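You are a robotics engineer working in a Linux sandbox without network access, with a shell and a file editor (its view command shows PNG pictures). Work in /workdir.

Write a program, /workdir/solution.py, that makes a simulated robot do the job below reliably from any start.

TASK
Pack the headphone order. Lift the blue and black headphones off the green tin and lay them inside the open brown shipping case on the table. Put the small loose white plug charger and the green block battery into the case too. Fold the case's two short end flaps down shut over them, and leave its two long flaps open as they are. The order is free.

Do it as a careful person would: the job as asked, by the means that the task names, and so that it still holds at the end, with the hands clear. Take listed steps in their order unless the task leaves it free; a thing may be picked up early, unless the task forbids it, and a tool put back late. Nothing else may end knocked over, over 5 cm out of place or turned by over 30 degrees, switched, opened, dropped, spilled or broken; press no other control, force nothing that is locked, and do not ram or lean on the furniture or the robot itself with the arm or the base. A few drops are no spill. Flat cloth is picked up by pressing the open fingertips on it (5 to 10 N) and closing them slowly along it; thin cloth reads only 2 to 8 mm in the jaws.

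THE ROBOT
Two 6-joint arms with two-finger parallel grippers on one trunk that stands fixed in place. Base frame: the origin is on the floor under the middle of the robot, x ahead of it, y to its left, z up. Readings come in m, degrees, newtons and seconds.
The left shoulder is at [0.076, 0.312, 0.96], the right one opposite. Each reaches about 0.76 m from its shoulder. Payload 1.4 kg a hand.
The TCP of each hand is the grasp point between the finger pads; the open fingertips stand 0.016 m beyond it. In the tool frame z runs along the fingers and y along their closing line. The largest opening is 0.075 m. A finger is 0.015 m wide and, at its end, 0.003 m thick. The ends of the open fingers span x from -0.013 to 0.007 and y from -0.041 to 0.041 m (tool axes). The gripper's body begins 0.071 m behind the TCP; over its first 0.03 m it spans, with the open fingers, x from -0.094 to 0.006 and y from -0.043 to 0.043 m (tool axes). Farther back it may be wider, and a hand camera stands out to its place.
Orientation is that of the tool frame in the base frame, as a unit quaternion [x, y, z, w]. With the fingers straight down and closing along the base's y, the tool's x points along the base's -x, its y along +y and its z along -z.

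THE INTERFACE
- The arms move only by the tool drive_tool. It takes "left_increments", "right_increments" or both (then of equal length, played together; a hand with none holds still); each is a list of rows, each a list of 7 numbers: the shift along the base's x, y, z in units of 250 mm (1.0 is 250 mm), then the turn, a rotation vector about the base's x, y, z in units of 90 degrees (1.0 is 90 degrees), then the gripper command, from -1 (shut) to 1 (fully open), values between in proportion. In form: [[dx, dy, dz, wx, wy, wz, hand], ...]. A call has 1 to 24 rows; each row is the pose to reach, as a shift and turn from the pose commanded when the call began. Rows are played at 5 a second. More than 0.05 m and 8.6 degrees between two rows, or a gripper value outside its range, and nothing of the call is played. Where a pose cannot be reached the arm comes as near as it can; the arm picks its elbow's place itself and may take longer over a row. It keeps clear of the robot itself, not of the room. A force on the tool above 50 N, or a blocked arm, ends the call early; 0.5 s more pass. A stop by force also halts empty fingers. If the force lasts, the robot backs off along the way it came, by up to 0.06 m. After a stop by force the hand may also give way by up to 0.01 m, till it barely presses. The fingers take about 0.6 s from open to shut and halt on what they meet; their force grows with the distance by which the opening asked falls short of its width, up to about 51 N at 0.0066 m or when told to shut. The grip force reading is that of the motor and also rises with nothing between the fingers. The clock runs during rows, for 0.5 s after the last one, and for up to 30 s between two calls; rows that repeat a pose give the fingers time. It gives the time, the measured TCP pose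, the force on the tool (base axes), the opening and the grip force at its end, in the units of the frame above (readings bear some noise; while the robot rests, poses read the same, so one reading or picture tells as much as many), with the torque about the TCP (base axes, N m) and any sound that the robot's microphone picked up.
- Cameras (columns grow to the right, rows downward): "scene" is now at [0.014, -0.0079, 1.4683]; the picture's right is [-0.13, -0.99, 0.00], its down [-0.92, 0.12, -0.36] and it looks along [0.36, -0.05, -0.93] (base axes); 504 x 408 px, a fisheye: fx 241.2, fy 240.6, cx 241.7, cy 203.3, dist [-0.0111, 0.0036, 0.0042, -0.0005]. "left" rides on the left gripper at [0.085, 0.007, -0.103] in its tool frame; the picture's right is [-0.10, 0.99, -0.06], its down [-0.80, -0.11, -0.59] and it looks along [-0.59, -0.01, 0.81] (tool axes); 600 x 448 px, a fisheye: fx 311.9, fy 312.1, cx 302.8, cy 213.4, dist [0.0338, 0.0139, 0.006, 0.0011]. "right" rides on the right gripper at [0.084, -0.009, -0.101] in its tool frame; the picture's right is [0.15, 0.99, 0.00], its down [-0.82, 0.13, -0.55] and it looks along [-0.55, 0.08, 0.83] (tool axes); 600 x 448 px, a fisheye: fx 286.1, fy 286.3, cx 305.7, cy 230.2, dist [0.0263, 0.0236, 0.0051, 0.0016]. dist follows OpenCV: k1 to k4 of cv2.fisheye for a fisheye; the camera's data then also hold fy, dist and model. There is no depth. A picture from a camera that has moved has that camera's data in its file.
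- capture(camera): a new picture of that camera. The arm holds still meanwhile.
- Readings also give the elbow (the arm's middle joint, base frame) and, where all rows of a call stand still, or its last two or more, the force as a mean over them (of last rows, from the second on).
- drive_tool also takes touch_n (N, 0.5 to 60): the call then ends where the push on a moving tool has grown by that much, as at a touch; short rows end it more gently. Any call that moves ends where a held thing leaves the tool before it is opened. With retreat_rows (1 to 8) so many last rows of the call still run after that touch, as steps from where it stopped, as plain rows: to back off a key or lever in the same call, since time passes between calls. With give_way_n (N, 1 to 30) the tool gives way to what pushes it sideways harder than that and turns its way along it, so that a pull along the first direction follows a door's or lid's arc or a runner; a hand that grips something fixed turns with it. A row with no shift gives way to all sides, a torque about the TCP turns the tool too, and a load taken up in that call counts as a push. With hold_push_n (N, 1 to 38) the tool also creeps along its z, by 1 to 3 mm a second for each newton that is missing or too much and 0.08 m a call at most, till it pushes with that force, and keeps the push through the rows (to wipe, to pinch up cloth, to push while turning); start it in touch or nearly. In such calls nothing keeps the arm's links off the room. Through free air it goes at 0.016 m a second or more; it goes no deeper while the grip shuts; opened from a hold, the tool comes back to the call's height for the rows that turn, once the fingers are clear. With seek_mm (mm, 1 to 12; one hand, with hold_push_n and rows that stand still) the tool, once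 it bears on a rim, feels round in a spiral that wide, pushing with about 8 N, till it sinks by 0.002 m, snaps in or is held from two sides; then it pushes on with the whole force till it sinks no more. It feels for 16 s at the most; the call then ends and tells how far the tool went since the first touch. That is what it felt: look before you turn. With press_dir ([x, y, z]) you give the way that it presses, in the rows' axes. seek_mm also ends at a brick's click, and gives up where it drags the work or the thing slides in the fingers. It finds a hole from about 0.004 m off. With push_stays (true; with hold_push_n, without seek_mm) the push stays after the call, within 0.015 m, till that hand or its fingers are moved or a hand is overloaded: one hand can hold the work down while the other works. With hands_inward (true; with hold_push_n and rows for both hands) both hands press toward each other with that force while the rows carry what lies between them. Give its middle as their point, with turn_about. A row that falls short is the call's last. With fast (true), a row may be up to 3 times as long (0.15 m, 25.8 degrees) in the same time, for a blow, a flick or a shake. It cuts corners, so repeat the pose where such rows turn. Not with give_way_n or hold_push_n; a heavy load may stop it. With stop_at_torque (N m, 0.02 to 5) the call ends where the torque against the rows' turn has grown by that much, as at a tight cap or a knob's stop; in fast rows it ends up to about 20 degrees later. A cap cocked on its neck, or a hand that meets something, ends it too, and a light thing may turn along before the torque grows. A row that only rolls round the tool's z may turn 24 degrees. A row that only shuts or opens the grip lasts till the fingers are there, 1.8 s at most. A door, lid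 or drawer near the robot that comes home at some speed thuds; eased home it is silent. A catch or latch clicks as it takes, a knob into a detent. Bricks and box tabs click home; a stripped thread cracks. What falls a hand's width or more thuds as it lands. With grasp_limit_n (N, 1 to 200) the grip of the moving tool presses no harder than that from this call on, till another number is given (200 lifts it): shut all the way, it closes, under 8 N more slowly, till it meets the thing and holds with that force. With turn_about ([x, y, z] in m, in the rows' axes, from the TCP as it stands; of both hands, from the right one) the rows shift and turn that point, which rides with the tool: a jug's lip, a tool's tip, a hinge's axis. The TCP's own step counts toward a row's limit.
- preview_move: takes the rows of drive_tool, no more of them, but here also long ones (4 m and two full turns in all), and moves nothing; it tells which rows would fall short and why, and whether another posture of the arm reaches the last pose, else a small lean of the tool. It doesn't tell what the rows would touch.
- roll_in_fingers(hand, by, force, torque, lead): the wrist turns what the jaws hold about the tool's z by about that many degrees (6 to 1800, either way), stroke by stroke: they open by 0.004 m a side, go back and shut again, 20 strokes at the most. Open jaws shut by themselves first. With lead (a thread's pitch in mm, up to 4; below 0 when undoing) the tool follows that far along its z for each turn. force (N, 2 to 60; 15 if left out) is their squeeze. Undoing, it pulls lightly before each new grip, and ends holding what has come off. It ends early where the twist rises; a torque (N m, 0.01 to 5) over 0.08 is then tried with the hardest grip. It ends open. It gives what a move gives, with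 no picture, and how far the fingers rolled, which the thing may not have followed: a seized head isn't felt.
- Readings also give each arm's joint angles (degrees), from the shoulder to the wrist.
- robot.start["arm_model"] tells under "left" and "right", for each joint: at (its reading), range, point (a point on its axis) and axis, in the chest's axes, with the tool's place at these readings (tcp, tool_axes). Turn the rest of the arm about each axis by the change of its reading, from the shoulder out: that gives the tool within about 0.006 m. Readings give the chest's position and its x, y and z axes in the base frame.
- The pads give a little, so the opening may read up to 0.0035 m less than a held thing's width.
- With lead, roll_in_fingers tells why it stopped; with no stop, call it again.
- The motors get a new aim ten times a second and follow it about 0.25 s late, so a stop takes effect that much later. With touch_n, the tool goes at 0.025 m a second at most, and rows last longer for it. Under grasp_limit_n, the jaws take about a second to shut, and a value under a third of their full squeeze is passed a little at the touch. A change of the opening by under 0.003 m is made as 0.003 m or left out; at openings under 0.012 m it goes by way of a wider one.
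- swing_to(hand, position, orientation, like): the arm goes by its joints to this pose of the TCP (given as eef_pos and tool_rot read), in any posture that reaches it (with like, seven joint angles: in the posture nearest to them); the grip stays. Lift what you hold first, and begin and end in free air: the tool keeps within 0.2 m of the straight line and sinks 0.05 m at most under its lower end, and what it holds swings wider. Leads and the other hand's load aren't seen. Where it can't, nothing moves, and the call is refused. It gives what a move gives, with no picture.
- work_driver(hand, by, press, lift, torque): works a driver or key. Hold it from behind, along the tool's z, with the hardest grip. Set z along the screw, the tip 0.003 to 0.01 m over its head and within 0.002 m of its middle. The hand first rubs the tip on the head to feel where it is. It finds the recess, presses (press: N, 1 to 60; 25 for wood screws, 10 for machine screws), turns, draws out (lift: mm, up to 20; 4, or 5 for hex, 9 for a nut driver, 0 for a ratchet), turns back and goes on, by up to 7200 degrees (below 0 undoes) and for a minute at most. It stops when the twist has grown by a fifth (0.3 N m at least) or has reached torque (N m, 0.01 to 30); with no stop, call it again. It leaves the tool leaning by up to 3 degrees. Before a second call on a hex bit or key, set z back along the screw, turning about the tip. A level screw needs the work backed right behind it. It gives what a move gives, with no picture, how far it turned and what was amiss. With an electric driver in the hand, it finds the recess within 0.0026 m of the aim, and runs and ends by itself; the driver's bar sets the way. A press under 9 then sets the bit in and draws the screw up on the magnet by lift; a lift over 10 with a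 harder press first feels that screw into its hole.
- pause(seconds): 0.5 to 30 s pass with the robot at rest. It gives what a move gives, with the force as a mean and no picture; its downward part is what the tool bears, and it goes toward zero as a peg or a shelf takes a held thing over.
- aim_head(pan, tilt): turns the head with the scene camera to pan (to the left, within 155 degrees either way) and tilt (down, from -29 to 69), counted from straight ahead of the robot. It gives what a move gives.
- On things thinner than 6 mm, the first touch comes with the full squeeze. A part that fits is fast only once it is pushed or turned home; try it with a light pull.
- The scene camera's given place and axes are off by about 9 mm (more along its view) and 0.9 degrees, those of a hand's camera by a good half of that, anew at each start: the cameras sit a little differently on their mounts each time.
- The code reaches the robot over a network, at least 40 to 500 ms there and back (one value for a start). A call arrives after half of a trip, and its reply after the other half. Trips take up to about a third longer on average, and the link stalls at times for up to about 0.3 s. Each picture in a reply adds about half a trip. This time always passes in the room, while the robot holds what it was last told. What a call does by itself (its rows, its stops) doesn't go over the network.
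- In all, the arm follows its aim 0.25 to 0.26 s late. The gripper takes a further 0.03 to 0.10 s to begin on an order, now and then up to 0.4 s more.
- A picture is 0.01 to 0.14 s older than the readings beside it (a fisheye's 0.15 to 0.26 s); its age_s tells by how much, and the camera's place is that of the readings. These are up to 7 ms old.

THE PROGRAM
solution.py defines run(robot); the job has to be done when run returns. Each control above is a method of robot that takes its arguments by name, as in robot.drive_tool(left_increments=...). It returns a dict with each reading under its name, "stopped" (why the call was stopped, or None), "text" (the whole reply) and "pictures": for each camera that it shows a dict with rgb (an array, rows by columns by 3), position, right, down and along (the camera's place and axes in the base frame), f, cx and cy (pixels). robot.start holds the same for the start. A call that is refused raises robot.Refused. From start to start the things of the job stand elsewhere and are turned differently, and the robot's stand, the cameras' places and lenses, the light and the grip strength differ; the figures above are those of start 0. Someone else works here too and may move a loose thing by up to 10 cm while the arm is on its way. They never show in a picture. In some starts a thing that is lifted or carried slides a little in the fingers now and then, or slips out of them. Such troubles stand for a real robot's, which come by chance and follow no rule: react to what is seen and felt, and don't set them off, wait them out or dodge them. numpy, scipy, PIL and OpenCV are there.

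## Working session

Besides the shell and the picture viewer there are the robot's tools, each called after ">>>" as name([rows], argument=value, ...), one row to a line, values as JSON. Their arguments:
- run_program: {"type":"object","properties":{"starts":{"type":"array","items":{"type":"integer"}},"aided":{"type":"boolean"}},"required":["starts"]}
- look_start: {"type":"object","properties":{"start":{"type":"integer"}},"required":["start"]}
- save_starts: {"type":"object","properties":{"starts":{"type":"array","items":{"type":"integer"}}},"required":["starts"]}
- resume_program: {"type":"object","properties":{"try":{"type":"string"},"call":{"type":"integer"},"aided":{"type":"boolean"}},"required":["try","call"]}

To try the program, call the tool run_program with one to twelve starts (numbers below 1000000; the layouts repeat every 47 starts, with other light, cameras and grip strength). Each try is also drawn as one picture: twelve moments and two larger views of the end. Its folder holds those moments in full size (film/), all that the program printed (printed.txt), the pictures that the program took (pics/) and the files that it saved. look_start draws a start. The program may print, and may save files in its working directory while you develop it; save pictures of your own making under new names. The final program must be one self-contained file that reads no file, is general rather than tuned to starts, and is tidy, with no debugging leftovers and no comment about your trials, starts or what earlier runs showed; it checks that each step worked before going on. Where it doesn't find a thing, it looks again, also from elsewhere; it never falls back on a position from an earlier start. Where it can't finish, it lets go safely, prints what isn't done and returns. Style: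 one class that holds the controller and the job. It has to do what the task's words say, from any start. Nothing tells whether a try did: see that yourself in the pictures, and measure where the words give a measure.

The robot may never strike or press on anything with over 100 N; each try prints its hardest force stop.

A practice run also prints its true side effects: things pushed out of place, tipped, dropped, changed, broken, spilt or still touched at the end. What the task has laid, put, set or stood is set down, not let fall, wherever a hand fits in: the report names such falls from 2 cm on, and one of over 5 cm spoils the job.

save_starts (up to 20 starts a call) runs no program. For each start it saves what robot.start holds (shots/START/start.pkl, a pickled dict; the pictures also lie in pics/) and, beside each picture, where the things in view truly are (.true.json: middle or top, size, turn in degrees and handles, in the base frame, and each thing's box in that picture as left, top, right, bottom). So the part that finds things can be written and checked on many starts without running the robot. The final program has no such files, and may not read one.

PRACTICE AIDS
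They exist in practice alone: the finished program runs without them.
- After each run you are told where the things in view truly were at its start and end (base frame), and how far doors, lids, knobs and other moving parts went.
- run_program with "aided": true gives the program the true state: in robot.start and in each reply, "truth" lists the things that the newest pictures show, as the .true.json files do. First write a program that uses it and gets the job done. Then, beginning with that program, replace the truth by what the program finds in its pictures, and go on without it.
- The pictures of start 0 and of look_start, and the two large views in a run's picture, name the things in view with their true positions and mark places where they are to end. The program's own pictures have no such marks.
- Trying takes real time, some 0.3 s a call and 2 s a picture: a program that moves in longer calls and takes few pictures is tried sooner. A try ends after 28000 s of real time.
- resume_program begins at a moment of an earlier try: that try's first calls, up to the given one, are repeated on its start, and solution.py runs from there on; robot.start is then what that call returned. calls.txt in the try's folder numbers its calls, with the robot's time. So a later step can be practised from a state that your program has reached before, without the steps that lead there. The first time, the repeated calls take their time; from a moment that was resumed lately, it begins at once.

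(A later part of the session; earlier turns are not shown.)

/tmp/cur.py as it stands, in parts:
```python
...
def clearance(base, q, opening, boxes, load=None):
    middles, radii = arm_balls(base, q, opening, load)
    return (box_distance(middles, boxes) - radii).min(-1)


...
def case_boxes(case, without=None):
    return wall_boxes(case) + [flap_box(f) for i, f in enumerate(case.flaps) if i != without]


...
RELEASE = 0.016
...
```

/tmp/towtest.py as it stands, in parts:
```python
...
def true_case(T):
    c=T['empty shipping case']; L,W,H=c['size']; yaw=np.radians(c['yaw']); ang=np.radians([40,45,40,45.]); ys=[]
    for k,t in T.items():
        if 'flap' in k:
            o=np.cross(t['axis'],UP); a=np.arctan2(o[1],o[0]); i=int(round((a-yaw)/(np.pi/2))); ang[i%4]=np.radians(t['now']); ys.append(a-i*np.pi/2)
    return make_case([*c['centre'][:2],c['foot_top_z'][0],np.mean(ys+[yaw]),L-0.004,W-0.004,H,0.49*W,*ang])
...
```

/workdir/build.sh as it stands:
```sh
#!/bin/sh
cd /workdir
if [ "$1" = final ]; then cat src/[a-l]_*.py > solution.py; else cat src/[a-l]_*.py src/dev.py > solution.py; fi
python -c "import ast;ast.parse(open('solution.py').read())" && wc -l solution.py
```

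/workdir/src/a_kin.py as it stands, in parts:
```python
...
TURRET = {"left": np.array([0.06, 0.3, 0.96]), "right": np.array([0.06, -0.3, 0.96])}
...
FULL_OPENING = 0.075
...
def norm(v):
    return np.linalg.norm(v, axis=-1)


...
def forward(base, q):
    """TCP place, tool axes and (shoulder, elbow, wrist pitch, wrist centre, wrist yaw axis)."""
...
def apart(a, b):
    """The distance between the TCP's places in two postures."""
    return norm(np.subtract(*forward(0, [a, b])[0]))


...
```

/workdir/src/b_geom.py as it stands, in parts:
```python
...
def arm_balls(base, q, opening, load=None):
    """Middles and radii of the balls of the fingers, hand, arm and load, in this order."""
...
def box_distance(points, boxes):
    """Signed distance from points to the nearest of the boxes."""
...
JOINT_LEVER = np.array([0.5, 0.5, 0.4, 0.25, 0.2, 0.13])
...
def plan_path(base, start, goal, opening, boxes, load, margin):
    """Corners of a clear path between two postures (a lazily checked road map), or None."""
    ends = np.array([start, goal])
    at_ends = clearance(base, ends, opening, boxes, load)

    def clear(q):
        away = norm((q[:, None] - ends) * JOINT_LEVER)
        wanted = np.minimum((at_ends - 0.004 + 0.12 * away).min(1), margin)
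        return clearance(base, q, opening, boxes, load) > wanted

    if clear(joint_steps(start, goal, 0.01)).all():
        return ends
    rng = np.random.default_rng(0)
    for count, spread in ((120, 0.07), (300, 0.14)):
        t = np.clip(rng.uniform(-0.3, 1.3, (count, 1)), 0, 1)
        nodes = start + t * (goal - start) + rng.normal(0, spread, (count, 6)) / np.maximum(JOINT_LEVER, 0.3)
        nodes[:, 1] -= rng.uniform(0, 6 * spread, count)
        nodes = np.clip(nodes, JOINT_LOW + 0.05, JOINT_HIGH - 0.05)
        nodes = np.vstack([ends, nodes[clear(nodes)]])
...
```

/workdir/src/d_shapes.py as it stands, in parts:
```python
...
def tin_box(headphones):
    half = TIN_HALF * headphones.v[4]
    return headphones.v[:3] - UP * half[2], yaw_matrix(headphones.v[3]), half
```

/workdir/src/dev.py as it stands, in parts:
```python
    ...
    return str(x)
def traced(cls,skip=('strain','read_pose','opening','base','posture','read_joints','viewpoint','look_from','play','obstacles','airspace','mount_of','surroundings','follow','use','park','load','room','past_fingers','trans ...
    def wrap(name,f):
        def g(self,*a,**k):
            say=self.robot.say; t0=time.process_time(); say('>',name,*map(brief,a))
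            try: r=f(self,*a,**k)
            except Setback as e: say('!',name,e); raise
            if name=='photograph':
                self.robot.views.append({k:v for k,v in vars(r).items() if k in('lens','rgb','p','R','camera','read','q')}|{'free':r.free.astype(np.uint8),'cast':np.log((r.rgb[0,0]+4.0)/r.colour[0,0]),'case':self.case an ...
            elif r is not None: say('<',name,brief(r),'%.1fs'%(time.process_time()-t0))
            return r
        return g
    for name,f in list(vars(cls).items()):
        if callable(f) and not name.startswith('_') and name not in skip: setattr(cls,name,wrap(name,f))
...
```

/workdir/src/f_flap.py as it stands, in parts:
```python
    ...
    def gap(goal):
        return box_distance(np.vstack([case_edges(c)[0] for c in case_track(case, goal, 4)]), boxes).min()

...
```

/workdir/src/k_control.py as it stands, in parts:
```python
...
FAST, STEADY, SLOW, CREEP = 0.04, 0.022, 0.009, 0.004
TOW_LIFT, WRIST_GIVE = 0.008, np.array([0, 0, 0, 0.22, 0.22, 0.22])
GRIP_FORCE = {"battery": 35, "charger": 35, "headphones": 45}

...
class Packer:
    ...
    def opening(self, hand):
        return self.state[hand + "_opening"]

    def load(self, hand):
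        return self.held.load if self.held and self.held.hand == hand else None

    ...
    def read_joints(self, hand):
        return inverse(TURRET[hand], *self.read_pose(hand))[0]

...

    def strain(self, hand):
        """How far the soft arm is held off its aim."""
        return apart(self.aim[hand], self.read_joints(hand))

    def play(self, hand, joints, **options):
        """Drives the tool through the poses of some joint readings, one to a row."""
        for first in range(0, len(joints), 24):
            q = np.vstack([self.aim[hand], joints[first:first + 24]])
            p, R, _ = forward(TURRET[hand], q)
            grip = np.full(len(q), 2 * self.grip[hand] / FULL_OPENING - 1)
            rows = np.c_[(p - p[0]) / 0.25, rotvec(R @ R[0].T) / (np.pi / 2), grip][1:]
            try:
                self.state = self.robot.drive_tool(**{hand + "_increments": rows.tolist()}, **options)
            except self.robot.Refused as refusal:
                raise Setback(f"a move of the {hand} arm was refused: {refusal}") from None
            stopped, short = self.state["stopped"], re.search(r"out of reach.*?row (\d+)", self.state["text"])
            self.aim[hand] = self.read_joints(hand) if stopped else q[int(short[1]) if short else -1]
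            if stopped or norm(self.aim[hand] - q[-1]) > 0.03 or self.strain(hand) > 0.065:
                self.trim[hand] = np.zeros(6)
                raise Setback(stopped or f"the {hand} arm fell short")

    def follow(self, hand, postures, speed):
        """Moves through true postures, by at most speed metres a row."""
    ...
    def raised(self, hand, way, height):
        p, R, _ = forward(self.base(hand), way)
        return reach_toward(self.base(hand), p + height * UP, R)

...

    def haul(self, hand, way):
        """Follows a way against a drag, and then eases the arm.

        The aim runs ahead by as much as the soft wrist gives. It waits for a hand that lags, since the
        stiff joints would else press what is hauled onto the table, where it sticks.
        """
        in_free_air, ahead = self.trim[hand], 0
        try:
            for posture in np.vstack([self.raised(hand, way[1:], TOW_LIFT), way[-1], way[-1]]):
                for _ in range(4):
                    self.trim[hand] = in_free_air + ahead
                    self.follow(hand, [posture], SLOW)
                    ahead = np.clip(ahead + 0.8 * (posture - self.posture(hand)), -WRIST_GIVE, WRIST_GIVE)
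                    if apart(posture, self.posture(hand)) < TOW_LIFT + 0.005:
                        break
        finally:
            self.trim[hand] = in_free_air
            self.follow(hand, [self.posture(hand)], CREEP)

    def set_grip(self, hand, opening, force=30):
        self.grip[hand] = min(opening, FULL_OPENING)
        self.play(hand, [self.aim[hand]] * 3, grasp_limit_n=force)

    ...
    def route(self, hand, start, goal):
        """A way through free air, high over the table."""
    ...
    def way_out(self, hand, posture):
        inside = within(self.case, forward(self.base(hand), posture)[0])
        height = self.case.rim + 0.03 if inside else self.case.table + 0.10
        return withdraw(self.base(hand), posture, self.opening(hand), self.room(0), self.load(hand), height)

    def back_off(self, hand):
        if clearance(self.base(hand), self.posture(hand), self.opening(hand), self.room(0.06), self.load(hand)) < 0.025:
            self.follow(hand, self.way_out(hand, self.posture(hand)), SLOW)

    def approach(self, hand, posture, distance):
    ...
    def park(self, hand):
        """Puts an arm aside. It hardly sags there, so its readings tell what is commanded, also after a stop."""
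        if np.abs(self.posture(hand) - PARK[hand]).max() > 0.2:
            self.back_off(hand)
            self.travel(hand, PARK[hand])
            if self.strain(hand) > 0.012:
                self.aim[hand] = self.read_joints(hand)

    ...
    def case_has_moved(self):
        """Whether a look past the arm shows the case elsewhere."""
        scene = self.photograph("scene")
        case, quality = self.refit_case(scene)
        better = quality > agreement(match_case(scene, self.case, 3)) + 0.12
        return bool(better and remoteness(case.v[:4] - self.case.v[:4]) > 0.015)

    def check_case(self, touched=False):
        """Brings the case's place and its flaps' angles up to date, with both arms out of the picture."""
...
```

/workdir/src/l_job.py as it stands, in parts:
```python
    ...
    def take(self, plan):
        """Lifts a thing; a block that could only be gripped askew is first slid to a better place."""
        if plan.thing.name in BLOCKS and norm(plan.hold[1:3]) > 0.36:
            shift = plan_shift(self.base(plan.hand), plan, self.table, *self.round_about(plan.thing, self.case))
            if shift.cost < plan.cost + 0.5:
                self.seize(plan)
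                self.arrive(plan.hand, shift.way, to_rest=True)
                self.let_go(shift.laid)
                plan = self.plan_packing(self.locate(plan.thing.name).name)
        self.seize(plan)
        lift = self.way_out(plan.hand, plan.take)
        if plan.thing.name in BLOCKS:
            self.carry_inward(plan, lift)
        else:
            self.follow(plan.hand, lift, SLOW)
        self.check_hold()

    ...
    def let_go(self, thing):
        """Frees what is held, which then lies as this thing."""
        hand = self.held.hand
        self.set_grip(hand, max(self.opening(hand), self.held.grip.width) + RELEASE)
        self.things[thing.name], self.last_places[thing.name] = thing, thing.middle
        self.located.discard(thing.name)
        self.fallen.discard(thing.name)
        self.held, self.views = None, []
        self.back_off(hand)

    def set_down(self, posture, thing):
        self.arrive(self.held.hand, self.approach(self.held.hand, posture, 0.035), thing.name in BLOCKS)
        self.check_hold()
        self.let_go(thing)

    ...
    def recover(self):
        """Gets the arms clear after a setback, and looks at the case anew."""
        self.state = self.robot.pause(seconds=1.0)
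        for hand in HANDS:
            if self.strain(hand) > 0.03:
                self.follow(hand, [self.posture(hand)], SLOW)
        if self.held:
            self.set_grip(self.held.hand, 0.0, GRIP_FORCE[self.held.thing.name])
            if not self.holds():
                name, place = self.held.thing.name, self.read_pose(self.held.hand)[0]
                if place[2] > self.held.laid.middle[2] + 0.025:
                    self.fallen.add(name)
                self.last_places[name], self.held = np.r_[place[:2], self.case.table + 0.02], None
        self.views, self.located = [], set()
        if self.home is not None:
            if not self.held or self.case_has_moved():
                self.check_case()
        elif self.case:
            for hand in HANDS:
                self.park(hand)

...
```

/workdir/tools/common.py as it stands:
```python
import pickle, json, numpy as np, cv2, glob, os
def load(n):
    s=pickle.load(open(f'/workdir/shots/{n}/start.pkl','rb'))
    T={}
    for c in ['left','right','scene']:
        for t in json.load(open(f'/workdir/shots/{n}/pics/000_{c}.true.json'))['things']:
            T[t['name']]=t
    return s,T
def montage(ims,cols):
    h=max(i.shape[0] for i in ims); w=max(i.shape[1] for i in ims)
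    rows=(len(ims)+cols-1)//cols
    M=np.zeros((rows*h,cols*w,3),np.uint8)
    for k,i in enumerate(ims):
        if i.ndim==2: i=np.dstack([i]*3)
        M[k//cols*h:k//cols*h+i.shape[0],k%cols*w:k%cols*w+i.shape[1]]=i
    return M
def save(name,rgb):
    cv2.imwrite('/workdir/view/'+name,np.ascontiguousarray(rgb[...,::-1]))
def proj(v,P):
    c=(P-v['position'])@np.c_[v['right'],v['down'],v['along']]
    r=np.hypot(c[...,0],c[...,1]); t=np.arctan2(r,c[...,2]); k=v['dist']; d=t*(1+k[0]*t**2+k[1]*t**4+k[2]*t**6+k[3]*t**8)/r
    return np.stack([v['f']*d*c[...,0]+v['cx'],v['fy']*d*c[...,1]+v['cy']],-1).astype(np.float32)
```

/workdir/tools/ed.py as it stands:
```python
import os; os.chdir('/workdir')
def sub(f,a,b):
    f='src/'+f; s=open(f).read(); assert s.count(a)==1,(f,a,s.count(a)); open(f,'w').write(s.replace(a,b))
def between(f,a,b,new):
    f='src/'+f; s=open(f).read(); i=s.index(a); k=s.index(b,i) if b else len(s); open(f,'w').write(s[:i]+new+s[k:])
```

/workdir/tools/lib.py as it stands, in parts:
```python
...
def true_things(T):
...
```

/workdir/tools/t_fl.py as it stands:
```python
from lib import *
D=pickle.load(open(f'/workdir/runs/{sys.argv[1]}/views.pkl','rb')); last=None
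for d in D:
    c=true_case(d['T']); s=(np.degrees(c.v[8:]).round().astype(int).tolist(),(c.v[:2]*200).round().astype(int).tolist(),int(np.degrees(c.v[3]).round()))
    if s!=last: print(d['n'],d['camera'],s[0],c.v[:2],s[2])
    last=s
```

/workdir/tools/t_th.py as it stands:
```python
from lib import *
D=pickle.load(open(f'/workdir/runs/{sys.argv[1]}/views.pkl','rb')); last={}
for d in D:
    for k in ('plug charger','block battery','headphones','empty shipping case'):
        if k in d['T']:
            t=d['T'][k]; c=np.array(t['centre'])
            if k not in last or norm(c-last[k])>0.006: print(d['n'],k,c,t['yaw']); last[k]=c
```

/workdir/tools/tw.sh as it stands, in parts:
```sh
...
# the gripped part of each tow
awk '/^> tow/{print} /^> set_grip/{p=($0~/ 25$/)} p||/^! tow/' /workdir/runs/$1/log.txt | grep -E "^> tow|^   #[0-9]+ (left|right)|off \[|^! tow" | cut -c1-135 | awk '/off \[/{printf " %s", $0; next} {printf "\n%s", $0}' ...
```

```bash
cd /workdir/tools; python t_fl.py 048_start228; cat > t_sag.py <<'EOF'
from lib import *
for d in sorted(glob.glob('/workdir/runs/04[02348]_start*')):
    try: J=pickle.load(open(d+'/joints.pkl','rb'))
    except Exception: continue
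    out=[]
    for n,hand,aim0,read0,way,read,F,held in J:
        if held=='headphones' and len(out)<4:
            p=forward(TURRET[hand],[read,way[-1]])[0]
            out.append('r%.2f dz%4.0f %s'%(norm((p[0]-TURRET[hand])[:2]),1000*(p[0,2]-p[1,2]),np.round(1000*(read-way[-1]))[1:].astype(int)))
    print(d[14:].ljust(13),' | '.join(out[1:3]))
EOF
python t_sag.py
```

```text
7 scene [55, 45, 48, 45] [0.699 0.001] 75
73 scene [55, 45, 50, 45] [0.593 0.059] 73
157 right [56, 46, 50, 45] [0.592 0.059] 73
172 scene [-83, 46, 50, 45] [0.592 0.059] 73
179 scene [-90, 46, 50, 45] [0.602 0.053] 73
188 scene [-90, 46, 51, 46] [0.602 0.053] 73
197 scene [-90, 46, 51, 46] [0.603 0.053] 73
227 scene [-90, 47, 51, 46] [0.603 0.053] 73
232 scene [-90, 47, 51, 46] [0.613 0.066] 76
259 scene [-90, 47, 51, 46] [0.613 0.066] 77
282 scene [-90, 47, 52, 46] [0.687 0.02 ] 78
308 scene [-90, 47, 53, 46] [0.7   0.006] 76
040_start107  r0.64 dz  -1 [-20  38  -4  10  -3] | r0.54 dz   1 [-15  20   3   3   3]
040_start115  r0.60 dz -17 [15 18 19  8  3] | r0.55 dz  -5 [ -8  32 -16   2   5]
040_start124  r0.70 dz -30 [26 21 12 -4 -4] | r0.39 dz  -4 [ 3  4 14  3 16]
040_start138  r0.58 dz -22 [ 20  28   7   4 -14] | r0.48 dz  -2 [  0   4   6 -15   0]
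040_start187  r0.50 dz -19 [36  8 -2  1  0] | r0.49 dz  -2 [-8 18 11  8  9]
040_start209  r0.60 dz  -5 [-7 27  0 -1 11] | r0.48 dz  -2 [-3  4 22 -9  9]
042_start124  r0.68 dz -26 [23 10 33 17  7] | r0.41 dz -11 [ 28 -17  43   0  19]
042_start138  r0.59 dz  -5 [ -4  14  14   7 -11] | r0.47 dz  -1 [ -9  13  -2 -19  -3]
042_start140  r0.53 dz -13 [ 33 -16  13   7   1] | r0.49 dz  -5 [ 21 -23  25   6  10]
042_start93   r0.52 dz -10 [  3  32 -14  -1   0] | r0.47 dz   2 [-24  31  -6   0  14]
043_start101  r0.69 dz -31 [ 39  -3  36  -3 -15] | r0.46 dz -10 [ 28 -12   8 -13  -9]
043_start103  r0.62 dz -24 [ 21  12  41 -13 -16] | r0.41 dz  -8 [ 11   7  16 -21  -5]
043_start105  r0.49 dz -20 [31 16 -2 29 -4] | r0.51 dz  -6 [ 1 10 36 -4  8]
043_start95   r0.46 dz  -7 [ -4  26   2  -8 -13] | r0.46 dz  -4 [  4   2  26  -1 -12]
043_start97   r0.43 dz  -1 [-6 12 -3 22 -3] | r0.39 dz   2 [-5 -4 -6  7 -2]
043_start99   r0.71 dz -34 [ 45 -11  40   7   8] | r0.48 dz  -9 [ 0 30  5  1 10]
044_start109  r0.46 dz -15 [ 23  17 -16 -20   6] | r0.55 dz  -3 [ 2  1 19 -6 -8]
044_start111  r0.63 dz -10 [-8 33 11 21  4] | r0.59 dz  -6 [ 11 -10  30   2   3]
044_start113  r0.42 dz  -4 [-2 15 -1 30 -2] | r0.46 dz  -6 [-6 30 -6 18 -1]
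044_start116  r0.42 dz -18 [ 34  15   4 -27   3] | r0.56 dz -17 [ 19   3  50 -13   2]
044_start118  r0.49 dz -19 [21 28  3 20 10] | r0.59 dz  -3 [-33  69 -24  -4   6]
044_start120  r0.48 dz -14 [20 15 -3 20 -2] | r0.57 dz   1 [ 1 -9 28 -8 -2]
048_start228  r0.71 dz -53 [51 -6 96 23 17] | r0.59 dz -21 [14 20 28 46 15]
048_start229  r0.70 dz -16 [ 25 -26  51  13   6] | r0.55 dz  -1 [  7 -13  12  18  -6]
```

```bash
cd /workdir; L=runs/048_start228/log.txt; a=$(grep -n "> put_back" $L | head -1 | cut -d: -f1); sed -n "$a,\$p" $L | grep -vE "round_about|raised|best_transfer|^> photograph|capture" | head -48 | cut -c1-170
```

```text
> put_back
> set_down [ 0.215  1.099  0.751  0.394 -0.428  0.196] {name=headphones v=[ 0.748  0.301  0.847 -0.245  1.1  ] quality=0.703 stance=0 close=2}
> approach left [ 0.215  1.099  0.751  0.394 -0.428  0.196] 0.035
> travel left [ 0.311  1.105  0.59   0.23  -0.385  0.477]
   #229 left 24 t 518.1 [0.7243, 0.4238, 1.1006] F [-9.6, -2.6, -6.7] open 0.0339 38.8  
   #230 left 7 t 520.6 [0.7466, 0.477, 0.9621] F [5.6, 1.9, -3.3] open 0.0339 39.2  
      off [-13.  -4. -45.]
> case_has_moved
< case_has_moved True 0.1s
! approach the case has been moved
! set_down the case has been moved
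! put_back the case has been moved
> recover
   #234 left 6 t 526.8 [0.7404, 0.4766, 0.9415] F [0.9, 0.7, -0.9] open 0.0339 39.6  
      off [ -7.  -1. -20.]
> set_grip left 0.000 45
   #235 left 3 t 528.3 [0.7403, 0.477, 0.9415] F [2.4, 1.2, -1.0] open 0.0339 39.4  
> case_has_moved
< case_has_moved True 0.1s
> check_case
   #238 left 11 t 533.6 [0.7243, 0.5018, 0.9423] F [-4.4, -2.6, -6.8] open 0.0339 39.3  
      off [-12.   0. -58.]
> travel left [ 1.309 -0.611  1.484  1.431  0.     0.   ]
   #239 left 24 t 539.3 [0.3057, 0.6181, 1.1884] F [4.7, 5.4, 3.6] open 0.0339 38.9  
   #240 left 12 t 542.6 [0.0994, 0.4616, 1.1835] F [0.1, -0.6, -2.3] open 0.0339 39.3  
      off [ -5.  -7. -12.]
> put_back
> set_down [ 0.215  1.099  0.751  0.394 -0.428  0.196] {name=headphones v=[ 0.748  0.301  0.847 -0.245  1.1  ] quality=0.703 stance=0 close=2}
> approach left [ 0.215  1.099  0.751  0.394 -0.428  0.196] 0.035
> travel left [ 0.291  1.088  0.634  0.409 -0.588  0.087]
   #243 left 24 t 550.7 [0.5471, 0.5815, 1.0886] F [-4.4, -2.1, -6.6] open 0.0339 38.8  
   #244 left 13 t 554.2 [0.7227, 0.4215, 0.9436] F [-3.7, -0.1, -3.8] open 0.0339 39.4  
      off [ -6.  13. -25.]
> case_has_moved
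< case_has_moved False 0.1s
   #247 left 6 t 558.5 [0.726, 0.4104, 0.9081] F [-4.7, -0.5, -3.7] open 0.0339 38.7  
      off [ -4.  13. -25.]
> settle left [ 0.258  1.105  0.698  0.384 -0.526  0.126]
   #248 left 2 t 559.8 [0.7262, 0.4019, 0.9106] F [2.3, 1.4, -5.5] open 0.0339 39.5  
      off [ -4.   5. -22.]
< approach <(3, 6)> 0.1s
> arrive left <(3, 6)> False
   #249 left 4 t 561.5 [0.7264, 0.3888, 0.9127] F [-7.5, -0.7, -4.0] open 0.0339 39.1  
      off [0. 4. 4.]
> settle left [ 0.215  1.099  0.751  0.394 -0.428  0.196]
   #250 left 2 t 562.9 [0.728, 0.3876, 0.9123] F [-9.2, -1.2, -2.6] open 0.0339 39.3  
      off [2. 3. 3.]
   #251 left 2 t 564.3 [0.7304, 0.3851, 0.9087] F [-14.3, -2.2, -0.7] open 0.0339 39.0  
```

```bash
cd /workdir/tools; cat t_hang.py; echo; grep -h -B3 -A6 "^> recover" ../runs/0[234]*/log.txt | grep -E "^! (pack|fold|put|return|leave)|set_grip .* 0.000 [34]5" | sed -E 's/row [0-9]+//; s/(left|right)/H/g' | cut -c1-90 | paste -sd'|' | sed 's/|!/\n!/g' | sort | uniq -c | sort -rn | head -30
```

```text
from lib import *
import re
NM={'headphones':'headphones','charger':'plug charger','battery':'block battery'}
R_={k:[] for k in NM}
for run in sys.argv[2:]:
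    try: L=open(f'/workdir/runs/{run}/log.txt').read().split('\n'); D=pickle.load(open(f'/workdir/runs/{run}/views.pkl','rb')); J={j[0]:j for j in pickle.load(open(f'/workdir/runs/{run}/joints.pkl','rb'))}
    except Exception: continue
    cal=D[-1]['cal']; n=0; st=None
    def pose(n):
        j=J[max(k for k in J if k<=n)]; h=j[1]; q=j[5]+cal[h][:6]; return (*forward(TURRET[h]+cal[h][6:9],q)[:2],q,h)
    for i,l in enumerate(L):
        m=re.match(r'   #(\d+)',l)
        if m: n=int(m[1])
        if l.startswith('> pack '): name=l.split()[2]
        if l.startswith('> take'): st=dict(cost=float(re.search(r'cost=(\S+)',l)[1]))
        if st is None: continue
        if l.startswith('> set_grip') and ' 0.000 ' in l and 'n0' not in st: st['n0']=n+1
        if l.startswith('> set_down'): st['sd']=1; st['off']=[]
        if 'sd' in st and 'capture scene' in l and 'n1' not in st: st['n1']=n
        if 'sd' in st and l.startswith('< approach'): st['off']=st['off'][-1:]
        if 'sd' in st and 'off [' in l: st['off'].append(int(float(re.search(r'\[(.*?)\]',l)[1].split()[2])))
        if 'n1' in st and (l.startswith('> set_grip') or l.startswith('!')):
            T0=[d for d in D if d['n']<st['n0']][-1]['T'][NM[name]]; T1=[d for d in D if d['n']==st['n1']][0]['T'][NM[name]]
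            p0,R0,_,h=pose(st['n0']); p1,R1,q,h=pose(st['n1'])
            e=np.array(T1['centre'])-(p1+R1@R0.T@(T0['centre']-p0)); e=e@yaw_matrix(q[0])
            if T0['centre']!=T1['centre']:
                R_[name].append(np.r_[norm((p1-TURRET[h])[:2]),e*1000])
                if name in sys.argv[1]: print(run[4:],'c%.1f r0 %.2f r %.2f'%(st['cost'],norm((p0-TURRET[h])[:2]),norm((p1-TURRET[h])[:2])),(e*1000).round().astype(int),'tilt',T1['tilt'],'zoff',st['off'])
            st=None
for k,v in R_.items(): v=np.array(v); print(k,len(v),v.mean(0),v.std(0),np.polyfit(v[:,0],v[:,3],1))

     15 ! pack the charger cannot be got at
     10 ! pack the charger cannot be seen where expected
      8 ! pack stopped in  (H hand): the held thing H the tool; the commanded pose is now the meas|> set_grip H 0.000 35
      6 ! pack the H arm fell short|> set_grip H 0.000 45
      2 ! put_back the case has been moved|> set_grip H 0.000 45
      2 ! pack the fingers missed the charger|> set_grip H 0.000 35
      2 ! pack the charger is not in the fingers|> set_grip H 0.000 35
      2 ! pack the case has been moved
      1 ! return_case the fingers missed the flap
      1 ! return_case the case is not back in its place
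      1 ! put_back the H arm fell short|> set_grip H 0.000 45
      1 ! pack the H arm fell short|> set_grip H 0.000 45|> set_grip H 0.000 45|> set_grip H 0.000 45|> set_grip H 0.000 45|> set_grip H 0.000 45
      1 ! pack the H arm fell short|> set_grip H 0.000 35
      1 ! pack stopped in  (H hand): the held thing H the tool; the commanded pose is now the meas|> set_grip H 0.000 45
```

```bash
cd /workdir/tools; python t_hang.py headphones $(ls ../runs | grep -E "^0(3[0-9]|4[0-48])_") | sort -k4 -n | tail -26; for r in ../runs/0[34]*; do n=$(grep -c "thud" $r/log.txt 2>/dev/null); [ "${n:-0}" != 0 ] && echo -n "$(basename $r):$n "; done
```

```text
030_start205:1 030_start79:2 030_start80:2 030_start81:2 030_start82:2 030_start83:2 032_start162:1 032_start209:2 040_start107:2 040_start115:2 040_start124:2 040_start138:3 040_start187:2 040_start209:1 042_start124:2 042_start138:3 042_start93:2 043_start101:1 043_start103:2 043_start105:1 043_start95:2 043_start97:2 043_start99:1 044_start109:2 044_start111:2 044_start113:2 044_start116:2 044_start120:1 048_start228:1 048_start229:3 Traceback (most recent call last):
  File "/workdir/tools/t_hang.py", line 15, in <module>
    if l.startswith('> take'): st=dict(cost=float(re.search(r'cost=(\S+)',l)[1]))
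                                            ~~~~~^^^^^^^^^^^^^^^^^^^^^^^^^^^^^^^
ValueError: could not convert string to float: '0.252}'
```

```bash
cd /workdir/tools; sed -i 's/cost=(\\S+)/cost=([\\d.]+)/' t_hang.py; python t_hang.py headphones $(ls ../runs | grep -E "^0(3[0-9]|4[0-48])_") | sort -k4 -n | tail -28
```

```text
start120 c1.8 r0 0.48 r 0.57 [ 0  4 -3] tilt 23 zoff [-9, 8, 6, 5]
start105 c1.1 r0 0.49 r 0.51 [-1  1  0] tilt 14 zoff [-1, 7, 7, 7]
start79 c0.9 r0 0.49 r 0.48 [ -6  -1 -21] tilt 16 zoff [-2, 7, 6, 3]
start118 c2.7 r0 0.50 r 0.59 [-2  6 -5] tilt 30 zoff [-13, 4, 7, 7]
headphones 32 [ 0.506 -1.37   3.097 -2.291] [0.057 3.965 8.841 4.893] [-22.919   9.297]
start187 c0.8 r0 0.51 r 0.50 [-1  5  3] tilt 17 zoff [-1, 0]
start80 c2.5 r0 0.51 r 0.50 [ 3  5 -3] tilt 27 zoff [-2, 11, 6, 0]
start81 c2.3 r0 0.51 r 0.57 [ 2  0 -2] tilt 34 zoff [0, 13, 5, 2]
start93 c0.7 r0 0.51 r 0.48 [-1 10  2] tilt 14 zoff [-1, 7, 7, 6]
start140 c0.7 r0 0.52 r 0.49 [0 9 3] tilt 11 zoff [-5, 18, 1]
start162 c1.6 r0 0.54 r 0.54 [-2 -7 -5] tilt 28 zoff [-9, 5, 8, 6]
start209 c1.1 r0 0.54 r 0.53 [-9 23 -3] tilt 25 zoff [-1, 12, 5, -1]
start115 c2.5 r0 0.55 r 0.54 [ -2 -25  -1] tilt 10 zoff [-2, 12, 5, 3]
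charger 30 [ 0.556 -0.245 -1.157 -2.407] [0.064 5.429 4.924 4.566] [-31.377  15.031]
start209 c0.8 r0 0.56 r 0.47 [-7 20  0] tilt 9 zoff [-1, -1]
battery 32 [ 0.568 -2.021 -1.432 -2.912] [0.062 5.158 2.917 3.378] [-30.435  14.375]
start138 c0.8 r0 0.57 r 0.48 [ 3 -3  2] tilt 10 zoff [-4, 20, 16, 7]
start138 c1.1 r0 0.58 r 0.47 [ 3 -6  2] tilt 25 zoff [-3, 25, 11, 1]
start205 c4.0 r0 0.61 r 0.59 [ -9   8 -17] tilt 16 zoff [-10, 15, 8, 7]
start103 c0.9 r0 0.62 r 0.41 [-4 -7 -2] tilt 32 zoff [-6, 17, 4, 2]
start107 c2.8 r0 0.62 r 0.54 [-7 10 -2] tilt 30 zoff [1, 17, 11, -1]
start111 c4.0 r0 0.62 r 0.59 [ 2  9 -3] tilt 12 zoff [-9, 11, 8, 0]
start229 c2.1 r0 0.62 r 0.55 [ 0 -5 -1] tilt 17 zoff [-2, 18, 12, 12]
start124 c1.3 r0 0.64 r 0.41 [1 1 2] tilt 20 zoff [-6, 1]
start124 c2.2 r0 0.64 r 0.39 [ 0 -5  2] tilt 39 zoff [-5, 18, 16, 3]
start101 c3.3 r0 0.67 r 0.46 [-1 -2 -2] tilt 39 zoff [1, 5, 4, 3]
start228 c2.7 r0 0.67 r 0.59 [-4 -1 -1] tilt 16 zoff [61]
start99 c2.5 r0 0.70 r 0.48 [-1 19 -4] tilt 37 zoff [-6, 30, 28]
```

```bash
cd /workdir/tools; cat > t_228.py <<'EOF'
from lib import *
run=sys.argv[1]; D=pickle.load(open(f'/workdir/runs/{run}/views.pkl','rb')); J=[j for j in pickle.load(open(f'/workdir/runs/{run}/joints.pkl','rb')) if j[7]=='headphones'][:int(sys.argv[2])]
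cal=D[-1]['cal']; h=J[0][1]; b=TURRET[h]+cal[h][6:9]; d=[d for d in D if d['n']<J[0][0]][-1]; case=true_case(d['T']); t=true_things(d['T'])['headphones']
p,R,_=forward(b,J[0][5]+cal[h][:6]); load=np.c_[(t.balls[:,:3]-p)@R,t.balls[:,3]]
for n,hand,aim0,read0,way,read,F,held in J[1:]:
    s=np.linspace(read0-aim0,read-way[-1],len(way)+1)[1:]
    for nm,q in (('aim',way),('sag',way+s)):
        print(n,nm,(1000*clearance(b,q+cal[h][:6],0.034,case_boxes(case),load)).round().astype(int))
    print(n,'z  ',(1000*(forward(b,way+s+cal[h][:6])[0][:,2]-case.table)).round().astype(int))
    print(n,'tin',(1000*clearance(b,way+s+cal[h][:6],0.034,[tin_box(t)],load)).round().astype(int))
EOF
python t_228.py 048_start228 3
```

```text
169 aim [15 17 19 21 23 25 28 30 33 35 36 38 39 39 41 44 48 49 52]
169 sag [15 19 23 26 30 34 38 42 47 51 54 57 59 62 65 69 74 75 76]
169 z   [106 110 113 116 119 122 125 129 131 135 135 135 135 134 134 137 139 143 145]
169 tin [  0   0  -1  -1  -2  -2  -3  -3  -3  -4  -5  -6  -7  -8  -9  -9 -10  -7  -5]
170 aim [34 23 19 15  7  4 18 31 45 33 26 27 36 42 46 48 47 47 48 48 50 52]
170 sag [ 53  32  11   0  -9 -18 -13   2  16  15  -3  -3   9  21  28  31  30  31  32  33  35  40]
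170 z   [165 184 204 223 233 231 230 228 227 227 226 226 226 227 227 225 220 215 211 206 202 197]
170 tin [ 17  38  60  81  93  95  97  99 104 111 121 120 119 120 122 127 130 133 137 144 153 164]
```

```bash
cd /workdir; L=runs/048_start228/log.txt; a=$(grep -n "#251 " $L | head -1 | cut -d: -f1); sed -n "$a,\$p" $L | grep -vE "round_about|raised|best_transfer|^> photograph|capture" | head -16 | cut -c1-170; cd tools; python t_th.py 048_start228 | grep -E "headphones|tin" | tail -8
```

```text
   #251 left 2 t 564.3 [0.7304, 0.3851, 0.9087] F [-14.3, -2.2, -0.7] open 0.0339 39.0  
      off [ 4.  1. -0.]
> let_go {name=headphones v=[ 0.748  0.301  0.847 -0.245  1.1  ] quality=0.703 stance=0 close=2}
> set_grip left 0.050
   #252 left 3 t 566.0 [0.7303, 0.3806, 0.9064] F [-8.3, -1.8, 0.2] open 0.0511 6.0  
   #253 left 13 t 569.7 [0.7248, 0.3798, 0.9641] F [-13.7, -2.8, -7.4] open 0.0511 5.8  
      off [ -5.  -1. -26.]
> return_case
> tow [ 0.703 -0.004  0.793  1.312]
> best_tow {v=[ 0.618  0.06   0.793  1.345  0.308  0.247  0.113  0.124 -1.55   0.826  0.889  0.83 ]} [ 0.703 -0.004  0.793  1.312] None None
< best_tow {hand=right index=2 cost=0.035} 0.2s
   #254 left 14 t 573.6 [0.7206, 0.3792, 1.0051] F [7.0, 3.2, -5.3] open 0.0511 6.1  
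      off [ -3.  -0. -31.]
> travel left [ 1.309 -0.611  1.484  1.431  0.     0.   ]
   #255 left 20 t 578.5 [0.104, 0.4675, 1.1947] F [0.4, -0.1, 0.2] open 0.0511 5.9  
      off [ 0. -0. -2.]
218 headphones [0.58  0.03  0.951] -142.0
224 headphones [0.625 0.    0.926] -146.0
227 headphones [0.581 0.03  0.946] -142.0
232 headphones [0.77  0.399 0.913] -104.0
237 headphones [0.762 0.399 0.894] -104.0
242 headphones [0.179 0.468 1.146] -16.0
246 headphones [0.75  0.344 0.933] -100.0
259 headphones [0.181 0.474 1.146] -22.0
```

```bash
cd /workdir; python - <<'EOF'
import glob,re,collections
R=collections.defaultdict(list)
for f in sorted(glob.glob('runs/0[234]*/log.txt')):
    for m in re.finditer(r'> let_go \{name=(\w+).*\n> set_grip \w+ ([\d.]+)\n.* open ([\d.]+) ([\d.]+).*\n(?:.*\n)*?.* open ([\d.]+) ([\d.]+)',open(f).read()):
        R[m[1]].append((float(m[4]),float(m[6]),round(1000*(float(m[3])-float(m[2])),1),f[5:-8]))
for k,v in R.items(): print(k,len(v),sorted(v)[::-1][:7])
EOF
```

```text
battery 41 [(0.2, 0.0, -0.3, '044_start118'), (0.2, 0.0, -0.4, '026_start76'), (0.1, 0.1, 0.8, '044_start120'), (0.1, 0.1, 0.5, '026_start93'), (0.1, 0.1, 0.3, '040_start107'), (0.1, 0.1, -0.1, '030_start83'), (0.1, 0.1, -0.4, '030_start79')]
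charger 44 [(0.2, 0.1, 0.2, '026_start78'), (0.1, 0.1, 0.5, '026_start91'), (0.1, 0.1, 0.2, '030_start82'), (0.1, 0.1, 0.1, '043_start99'), (0.1, 0.1, 0.1, '042_start93'), (0.1, 0.1, 0.1, '040_start115'), (0.1, 0.1, 0.1, '026_start93')]
headphones 38 [(6.0, 5.8, 1.1, '048_start228'), (0.4, 0.1, 0.4, '044_start109'), (0.2, 0.1, -0.3, '042_start93'), (0.2, 0.0, 0.4, '032_start209'), (0.1, 0.2, 0.7, '043_start99'), (0.1, 0.1, 0.2, '043_start105'), (0.1, 0.1, 0.2, '026_start77')]
```

```bash
cd /workdir; python - <<'EOF'
exec(open('/workdir/tools/ed.py').read())
sub('k_control.py','''TOW_LIFT, WRIST_GIVE = 0.008, np.array([0, 0, 0, 0.22, 0.22, 0.22])
''','''TOW_LIFT = 0.008
WRIST_GIVE, SAG = np.array([0, 0, 0, 0.22, 0.22, 0.22]), np.array([0, 0.09, 0.06, 0.15, 0, 0])
''')
sub('k_control.py','''    def strain(self, hand):
        """How far the soft arm is held off its aim."""
        return apart(self.aim[hand], self.read_joints(hand))
''','''    def allowance(self, hand):
        """The part of the trim that holds a load up."""
        return np.clip(self.trim[hand], -SAG, 0) * (self.load(hand) is not None)

    def strain(self, hand):
        """How far the soft arm is held off its aim, other than by its load."""
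        return apart(self.aim[hand] - self.allowance(hand), self.read_joints(hand))
''')
between('k_control.py','    def haul(self','    def set_grip(','''    def strive(self, hand, postures, least, most):
        """Goes through postures under a load, waiting for the hand; the aim runs ahead as far as the joints give."""
        trim, ahead = self.trim[hand], 0
        for posture in postures:
            for _ in range(4):
                self.trim[hand] = trim + ahead
                self.follow(hand, [posture], SLOW)
                ahead = np.clip(ahead + 0.8 * (posture - self.posture(hand)), least, most)
                if apart(posture, self.posture(hand)) < TOW_LIFT + 0.005:
                    break

    def lift(self, hand, way):
        if self.load(hand) is None:
            self.follow(hand, way, SLOW)
        else:
            self.strive(hand, way[:0:-2][::-1], -SAG, 0)

    def haul(self, hand, way):
        """Drags something along a way, a little raised so that it does not stick on the table, and eases the arm."""
        in_free_air = self.trim[hand]
        try:
            self.strive(hand, [*self.raised(hand, way[1:], TOW_LIFT), way[-1], way[-1]], -WRIST_GIVE, WRIST_GIVE)
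        finally:
            self.trim[hand] = in_free_air
            self.follow(hand, [self.posture(hand)], CREEP)

''')
sub('k_control.py','''        self.trim[hand] = np.zeros(6)
        self.follow(hand, self.route(hand, self.posture(hand), goal), FAST if self.load(hand) is None else STEADY)
''','''        self.trim[hand] = self.allowance(hand)
        self.follow(hand, self.route(hand, self.posture(hand), goal), FAST if self.load(hand) is None else STEADY)
        self.trim[hand] = np.zeros(6)
''')
sub('k_control.py','''            self.follow(hand, self.way_out(hand, self.posture(hand)), SLOW)
''','''            self.lift(hand, self.way_out(hand, self.posture(hand)))
''')
sub('k_control.py','''            if self.strain(hand) > 0.012:
''','''            if self.strain(hand) > 0.012 and self.load(hand) is None:
''')
sub('k_control.py','''"""Puts an arm aside. It hardly sags there, so its readings tell what is commanded, also after a stop."""''','''"""Puts an arm aside. Empty, it hardly sags there, so its readings tell what is commanded, also after a stop."""''')
sub('l_job.py','''            self.follow(plan.hand, lift, SLOW)
''','''            self.lift(plan.hand, lift)
''')
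sub('l_job.py','''        self.set_grip(hand, max(self.opening(hand), self.held.grip.width) + RELEASE)
''','''        self.set_grip(hand, max(self.opening(hand), self.held.grip.width) + RELEASE)
        if self.state[hand + "_grasp_force"] > 2:
            self.set_grip(hand, FULL_OPENING)
''')
sub('l_job.py','''    def set_down(self, posture, thing):
''','''    def set_down(self, posture, thing):
        self.back_off(self.held.hand)
''')
sub('l_job.py','''            if not self.held or self.case_has_moved():
                self.check_case()
''','''            self.check_case()
''')
sub('b_geom.py','''    ends = np.array([start, goal])
    at_ends = clearance(base, ends, opening, boxes, load)

    def clear(q):
        away = norm((q[:, None] - ends) * JOINT_LEVER)
        wanted = np.minimum((at_ends - 0.004 + 0.12 * away).min(1), margin)
        return clearance(base, q, opening, boxes, load) > wanted

''','''    def gaps(q):
        middles, radii = arm_balls(base, q, opening, load)
        return np.column_stack([(box_distance(middles, [box]) - radii).min(1) for box in boxes])

    def clear(q):
        away = norm((q[:, None] - ends) * JOINT_LEVER)[..., None]
        return (gaps(q) > np.minimum((at_ends - 0.004 + 0.12 * away).min(1), margin)).all(1)

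    ends = np.array([start, goal])
    at_ends = np.array([np.minimum(gap, max(gap.min(), 0.03)) for gap in gaps(ends)])
''')
sub('dev.py',"skip=('strain',","skip=('strain','allowance','round_about','raised','swung','out_of_place',")
EOF
./build.sh; awk 'length>120' src/[a-l]_*.py
```

```text
2222 solution.py
```

>>> run_program(starts=[228,99,101,124], aided=true)

```text
start 228: the program ran to its end; ended at 581 s after 257 calls; force stops 0; side effects: none; picture: runs/049_start228/film.png
truly, at the start (base frame, m): headphones middle [0.747, 0.304, 0.881], turned -104.0 degrees; case top [0.699, 0.001, 0.794], turned 75.0 degrees; plug charger middle [0.699, -0.335, 0.799], turned 83.0 degrees; empty shipping case middle [0.699, 0.001, 0.845], turned 75.0 degrees; block battery middle [0.649, -0.246, 0.813], turned 77.0 degrees; empty shipping case right flap middle [0.751, 0.202, 0.939], turned to 55.1 degrees (shut -90.0, open 60.0); empty shipping case left flap middle [0.648, -0.196, 0.945], turned to 48.1 degrees (shut -90.0, open 60.0); empty shipping case back flap middle [0.535, 0.043, 0.952], turned to 45.1 degrees (shut -90.0, open 60.0); biscuit tin lid middle [0.747, 0.304, 0.837], turned -104.0 degrees; biscuit tin middle [0.747, 0.304, 0.814], turned -104.0 degrees
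truly, at the end (base frame, m): headphones middle [0.708, -0.047, 0.831], turned -140.0 degrees; case top [0.688, 0.017, 0.794], turned 78.0 degrees; plug charger middle [0.656, 0.02, 0.806], turned 115.0 degrees; empty shipping case middle [0.688, 0.017, 0.845], turned 78.0 degrees; block battery middle [0.731, -0.037, 0.819], turned 18.0 degrees; empty shipping case right flap middle [0.708, 0.108, 0.903], turned to -90.0 degrees (shut -90.0, open 60.0); empty shipping case left flap middle [0.668, -0.075, 0.903], turned to -90.0 degrees (shut -90.0, open 60.0)
truly, parts that move: empty shipping case right flap turns from -90 (shut) to 60 (open) degrees: 55.1 at the start, -90 to 55.6 on the way, -90 at the end; empty shipping case left flap turns from -90 (shut) to 60 (open) degrees: 48.1 at the start, -90 to 52.7 on the way, -90 at the end; empty shipping case back flap turns from -90 (shut) to 60 (open) degrees: 45.1 at the start, 45.1 to 46.6 on the way, 46.6 at the end; empty shipping case front flap turns from -90 (shut) to 60 (open) degrees: 45 at the start, 45 to 45.9 on the way, 45.9 at the end; music player minus button slides from 0 (shut) to 1 (open) mm: -0 at the start, -0 to -0 on the way, -0 at the end; music player play button slides from 0 (shut) to 1 (open) mm: -0 at the start, -0 to -0 on the way, -0 at the end; music player plus button slides from 0 (shut) to 1 (open) mm: -0 at the start, -0 to -0 on the way, -0 at the end
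The order is packed and the end flaps are shut.

start 99: the program ran to its end; ended at 468 s after 240 calls; force stops 0; side effects: none; picture: runs/049_start99/film.png
truly, at the start (base frame, m): headphones middle [0.614, 0.122, 0.907], turned -82.0 degrees; case top [0.584, -0.188, 0.817], turned -164.0 degrees; empty shipping case middle [0.584, -0.188, 0.87], turned -164.0 degrees; block battery middle [0.488, -0.621, 0.837], turned 141.0 degrees; empty shipping case right flap middle [0.377, -0.246, 0.969], turned to 53.7 degrees (shut -90.0, open 60.0); empty shipping case left flap middle [0.775, -0.135, 0.985], turned to 33.5 degrees (shut -90.0, open 60.0); empty shipping case front flap middle [0.537, -0.019, 0.981], turned to 45.0 degrees (shut -90.0, open 60.0); empty shipping case back flap middle [0.631, -0.358, 0.981], turned to 45.1 degrees (shut -90.0, open 60.0); music player minus button middle [0.647, 0.381, 0.827], slid to -0.0 (shut 0.0, open 0.002); biscuit tin lid middle [0.613, 0.122, 0.862], turned -82.0 degrees; biscuit tin middle [0.613, 0.122, 0.838], turned -82.0 degrees; music player middle [0.658, 0.417, 0.818], turned 6.0 degrees; pine board middle [0.414, 0.619, 0.821], turned -84.0 degrees; audio lead middle [0.693, 0.565, 0.817]; audio lead speaker plug middle [0.8, 0.263, 0.851], turned -159.0 degrees; black speaker middle [0.814, 0.227, 0.838], turned -69.0 degrees
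truly, at the end (base frame, m): headphones middle [0.621, -0.156, 0.856], turned -25.0 degrees; case top [0.584, -0.19, 0.817], turned -165.0 degrees; plug charger middle [0.635, -0.145, 0.83], turned -137.0 degrees; empty shipping case middle [0.584, -0.19, 0.87], turned -165.0 degrees; empty shipping case right flap middle [0.491, -0.216, 0.931], turned to -90.0 degrees (shut -90.0, open 60.0); empty shipping case left flap middle [0.678, -0.165, 0.931], turned to -90.0 degrees (shut -90.0, open 60.0)
truly, parts that move: empty shipping case right flap turns from -90 (shut) to 60 (open) degrees: 53.7 at the start, -90 to 54.1 on the way, -90 at the end; empty shipping case left flap turns from -90 (shut) to 60 (open) degrees: 33.5 at the start, -90 to 33.8 on the way, -90 at the end; empty shipping case front flap turns from -90 (shut) to 60 (open) degrees: 45 at the start, 45 to 45.6 on the way, 45.6 at the end; empty shipping case back flap turns from -90 (shut) to 60 (open) degrees: 45.1 at the start, 45.1 to 46.3 on the way, 46.3 at the end; music player minus button slides from 0 (shut) to 2 (open) mm: -0 at the start, -0 to -0 on the way, -0 at the end; black speaker card slot slides from 0 (shut) to 0 (open) mm: 0 at the start, 0 to 0 on the way, 0 at the end; music player play button slides from 0 (shut) to 2 (open) mm: -0 at the start, -0 to -0 on the way, -0 at the end; sound meter power button slides from 0 (shut) to 2 (open) mm: -0 at the start, -0 to -0 on the way, -0 at the end
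The order is packed and the end flaps are shut.

start 101: the program ran to its end; ended at 601 s after 291 calls; force stops 0; side effects: none; picture: runs/049_start101/film.png
truly, at the start (base frame, m): headphones middle [0.752, 0.097, 0.792], turned -124.0 degrees; case top [0.518, -0.048, 0.716], turned 142.0 degrees; plug charger middle [0.382, -0.262, 0.722], turned -5.0 degrees; empty shipping case middle [0.518, -0.048, 0.761], turned 142.0 degrees; block battery middle [0.293, -0.204, 0.733], turned -55.0 degrees; empty shipping case right flap middle [0.386, 0.055, 0.858], turned to 33.5 degrees (shut -90.0, open 60.0); empty shipping case left flap middle [0.662, -0.162, 0.84], turned to 58.9 degrees (shut -90.0, open 60.0); empty shipping case back flap middle [0.426, -0.165, 0.854], turned to 45.1 degrees (shut -90.0, open 60.0); empty shipping case front flap middle [0.61, 0.068, 0.854], turned to 45.1 degrees (shut -90.0, open 60.0)
truly, at the end (base frame, m): headphones middle [0.551, -0.055, 0.749], turned -128.0 degrees; case top [0.524, -0.041, 0.716], turned 142.0 degrees; plug charger middle [0.478, -0.007, 0.727], turned 123.0 degrees; empty shipping case middle [0.524, -0.041, 0.761], turned 142.0 degrees; block battery middle [0.542, -0.072, 0.738], turned 134.0 degrees; empty shipping case right flap middle [0.459, 0.009, 0.812], turned to -90.0 degrees (shut -90.0, open 60.0); empty shipping case left flap middle [0.589, -0.091, 0.812], turned to -90.0 degrees (shut -90.0, open 60.0); speaker carton middle [0.365, -0.711, 0.939], turned -144.0 degrees; speaker carton middle [0.359, -0.788, 1.334], turned -132.0 degrees
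truly, parts that move: empty shipping case right flap turns from -90 (shut) to 60 (open) degrees: 33.5 at the start, -90 to 34 on the way, -90 at the end; empty shipping case left flap turns from -90 (shut) to 60 (open) degrees: 58.9 at the start, -90 to 59.1 on the way, -90 at the end; empty shipping case back flap turns from -90 (shut) to 60 (open) degrees: 45.1 at the start, 45.1 to 46.2 on the way, 46.2 at the end; empty shipping case front flap turns from -90 (shut) to 60 (open) degrees: 45.1 at the start, 45.1 to 46.3 on the way, 46.3 at the end; music player minus button slides from 0 (shut) to 1 (open) mm: -0 at the start, -0 to -0 on the way, -0 at the end; music player plus button slides from 0 (shut) to 1 (open) mm: -0 at the start, -0 to -0 on the way, -0 at the end; music player play button slides from 0 (shut) to 1 (open) mm: -0 at the start, -0 to -0 on the way, -0 at the end; spray bottle trigger turns from 0 (shut) to 20 (open) degrees: -0 at the start, -0 to -0 on the way, -0 at the end
Setback: the charger cannot be seen where expected.
Setback: the right arm fell short.
Setback: the right arm fell short.
The order is packed and the end flaps are shut.

start 124: the program ran to its end; ended at 733 s after 337 calls; force stops 0; side effects: none; picture: runs/049_start124/film.png
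truly, at the start (base frame, m): headphones middle [0.629, 0.617, 0.911], turned -89.0 degrees; case top [0.543, 0.272, 0.815], turned -3.0 degrees; plug charger middle [0.622, 0.028, 0.822], turned -28.0 degrees; empty shipping case middle [0.543, 0.272, 0.871], turned -3.0 degrees; block battery middle [0.584, -0.057, 0.834], turned -13.0 degrees; empty shipping case right flap middle [0.736, 0.261, 1.0], turned to 19.0 degrees (shut -90.0, open 60.0); empty shipping case left flap middle [0.315, 0.284, 0.974], turned to 56.1 degrees (shut -90.0, open 60.0); empty shipping case back flap middle [0.553, 0.457, 0.988], turned to 45.2 degrees (shut -90.0, open 60.0); biscuit tin lid middle [0.628, 0.617, 0.862], turned -89.0 degrees; biscuit tin middle [0.628, 0.617, 0.838], turned -89.0 degrees; empty shipping case front flap middle [0.533, 0.086, 0.989], turned to 45.2 degrees (shut -90.0, open 60.0)
truly, at the end (base frame, m): headphones middle [0.604, 0.285, 0.856], turned -41.0 degrees; case top [0.544, 0.274, 0.815], turned -3.0 degrees; plug charger middle [0.512, 0.202, 0.829], turned -59.0 degrees; empty shipping case middle [0.544, 0.274, 0.871], turned -3.0 degrees; block battery middle [0.633, 0.286, 0.841], turned 4.0 degrees; empty shipping case right flap middle [0.647, 0.268, 0.935], turned to -90.0 degrees (shut -90.0, open 60.0); empty shipping case left flap middle [0.442, 0.28, 0.935], turned to -90.0 degrees (shut -90.0, open 60.0)
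truly, parts that move: empty shipping case right flap turns from -90 (shut) to 60 (open) degrees: 19 at the start, -90 to 19.3 on the way, -90 at the end; empty shipping case left flap turns from -90 (shut) to 60 (open) degrees: 56.1 at the start, -90 to 56.1 on the way, -90 at the end; empty shipping case back flap turns from -90 (shut) to 60 (open) degrees: 45.2 at the start, 45.2 to 48.7 on the way, 48.7 at the end; empty shipping case front flap turns from -90 (shut) to 60 (open) degrees: 45.2 at the start, 44.3 to 55.8 on the way, 45.2 at the end; music player minus button slides from 0 (shut) to 1 (open) mm: -0 at the start, -0 to -0 on the way, -0 at the end; music player plus button slides from 0 (shut) to 1 (open) mm: -0 at the start, -0 to -0 on the way, -0 at the end; music player play button slides from 0 (shut) to 1 (open) mm: -0 at the start, -0 to -0 on the way, -0 at the end
The order is packed and the end flaps are shut.
```

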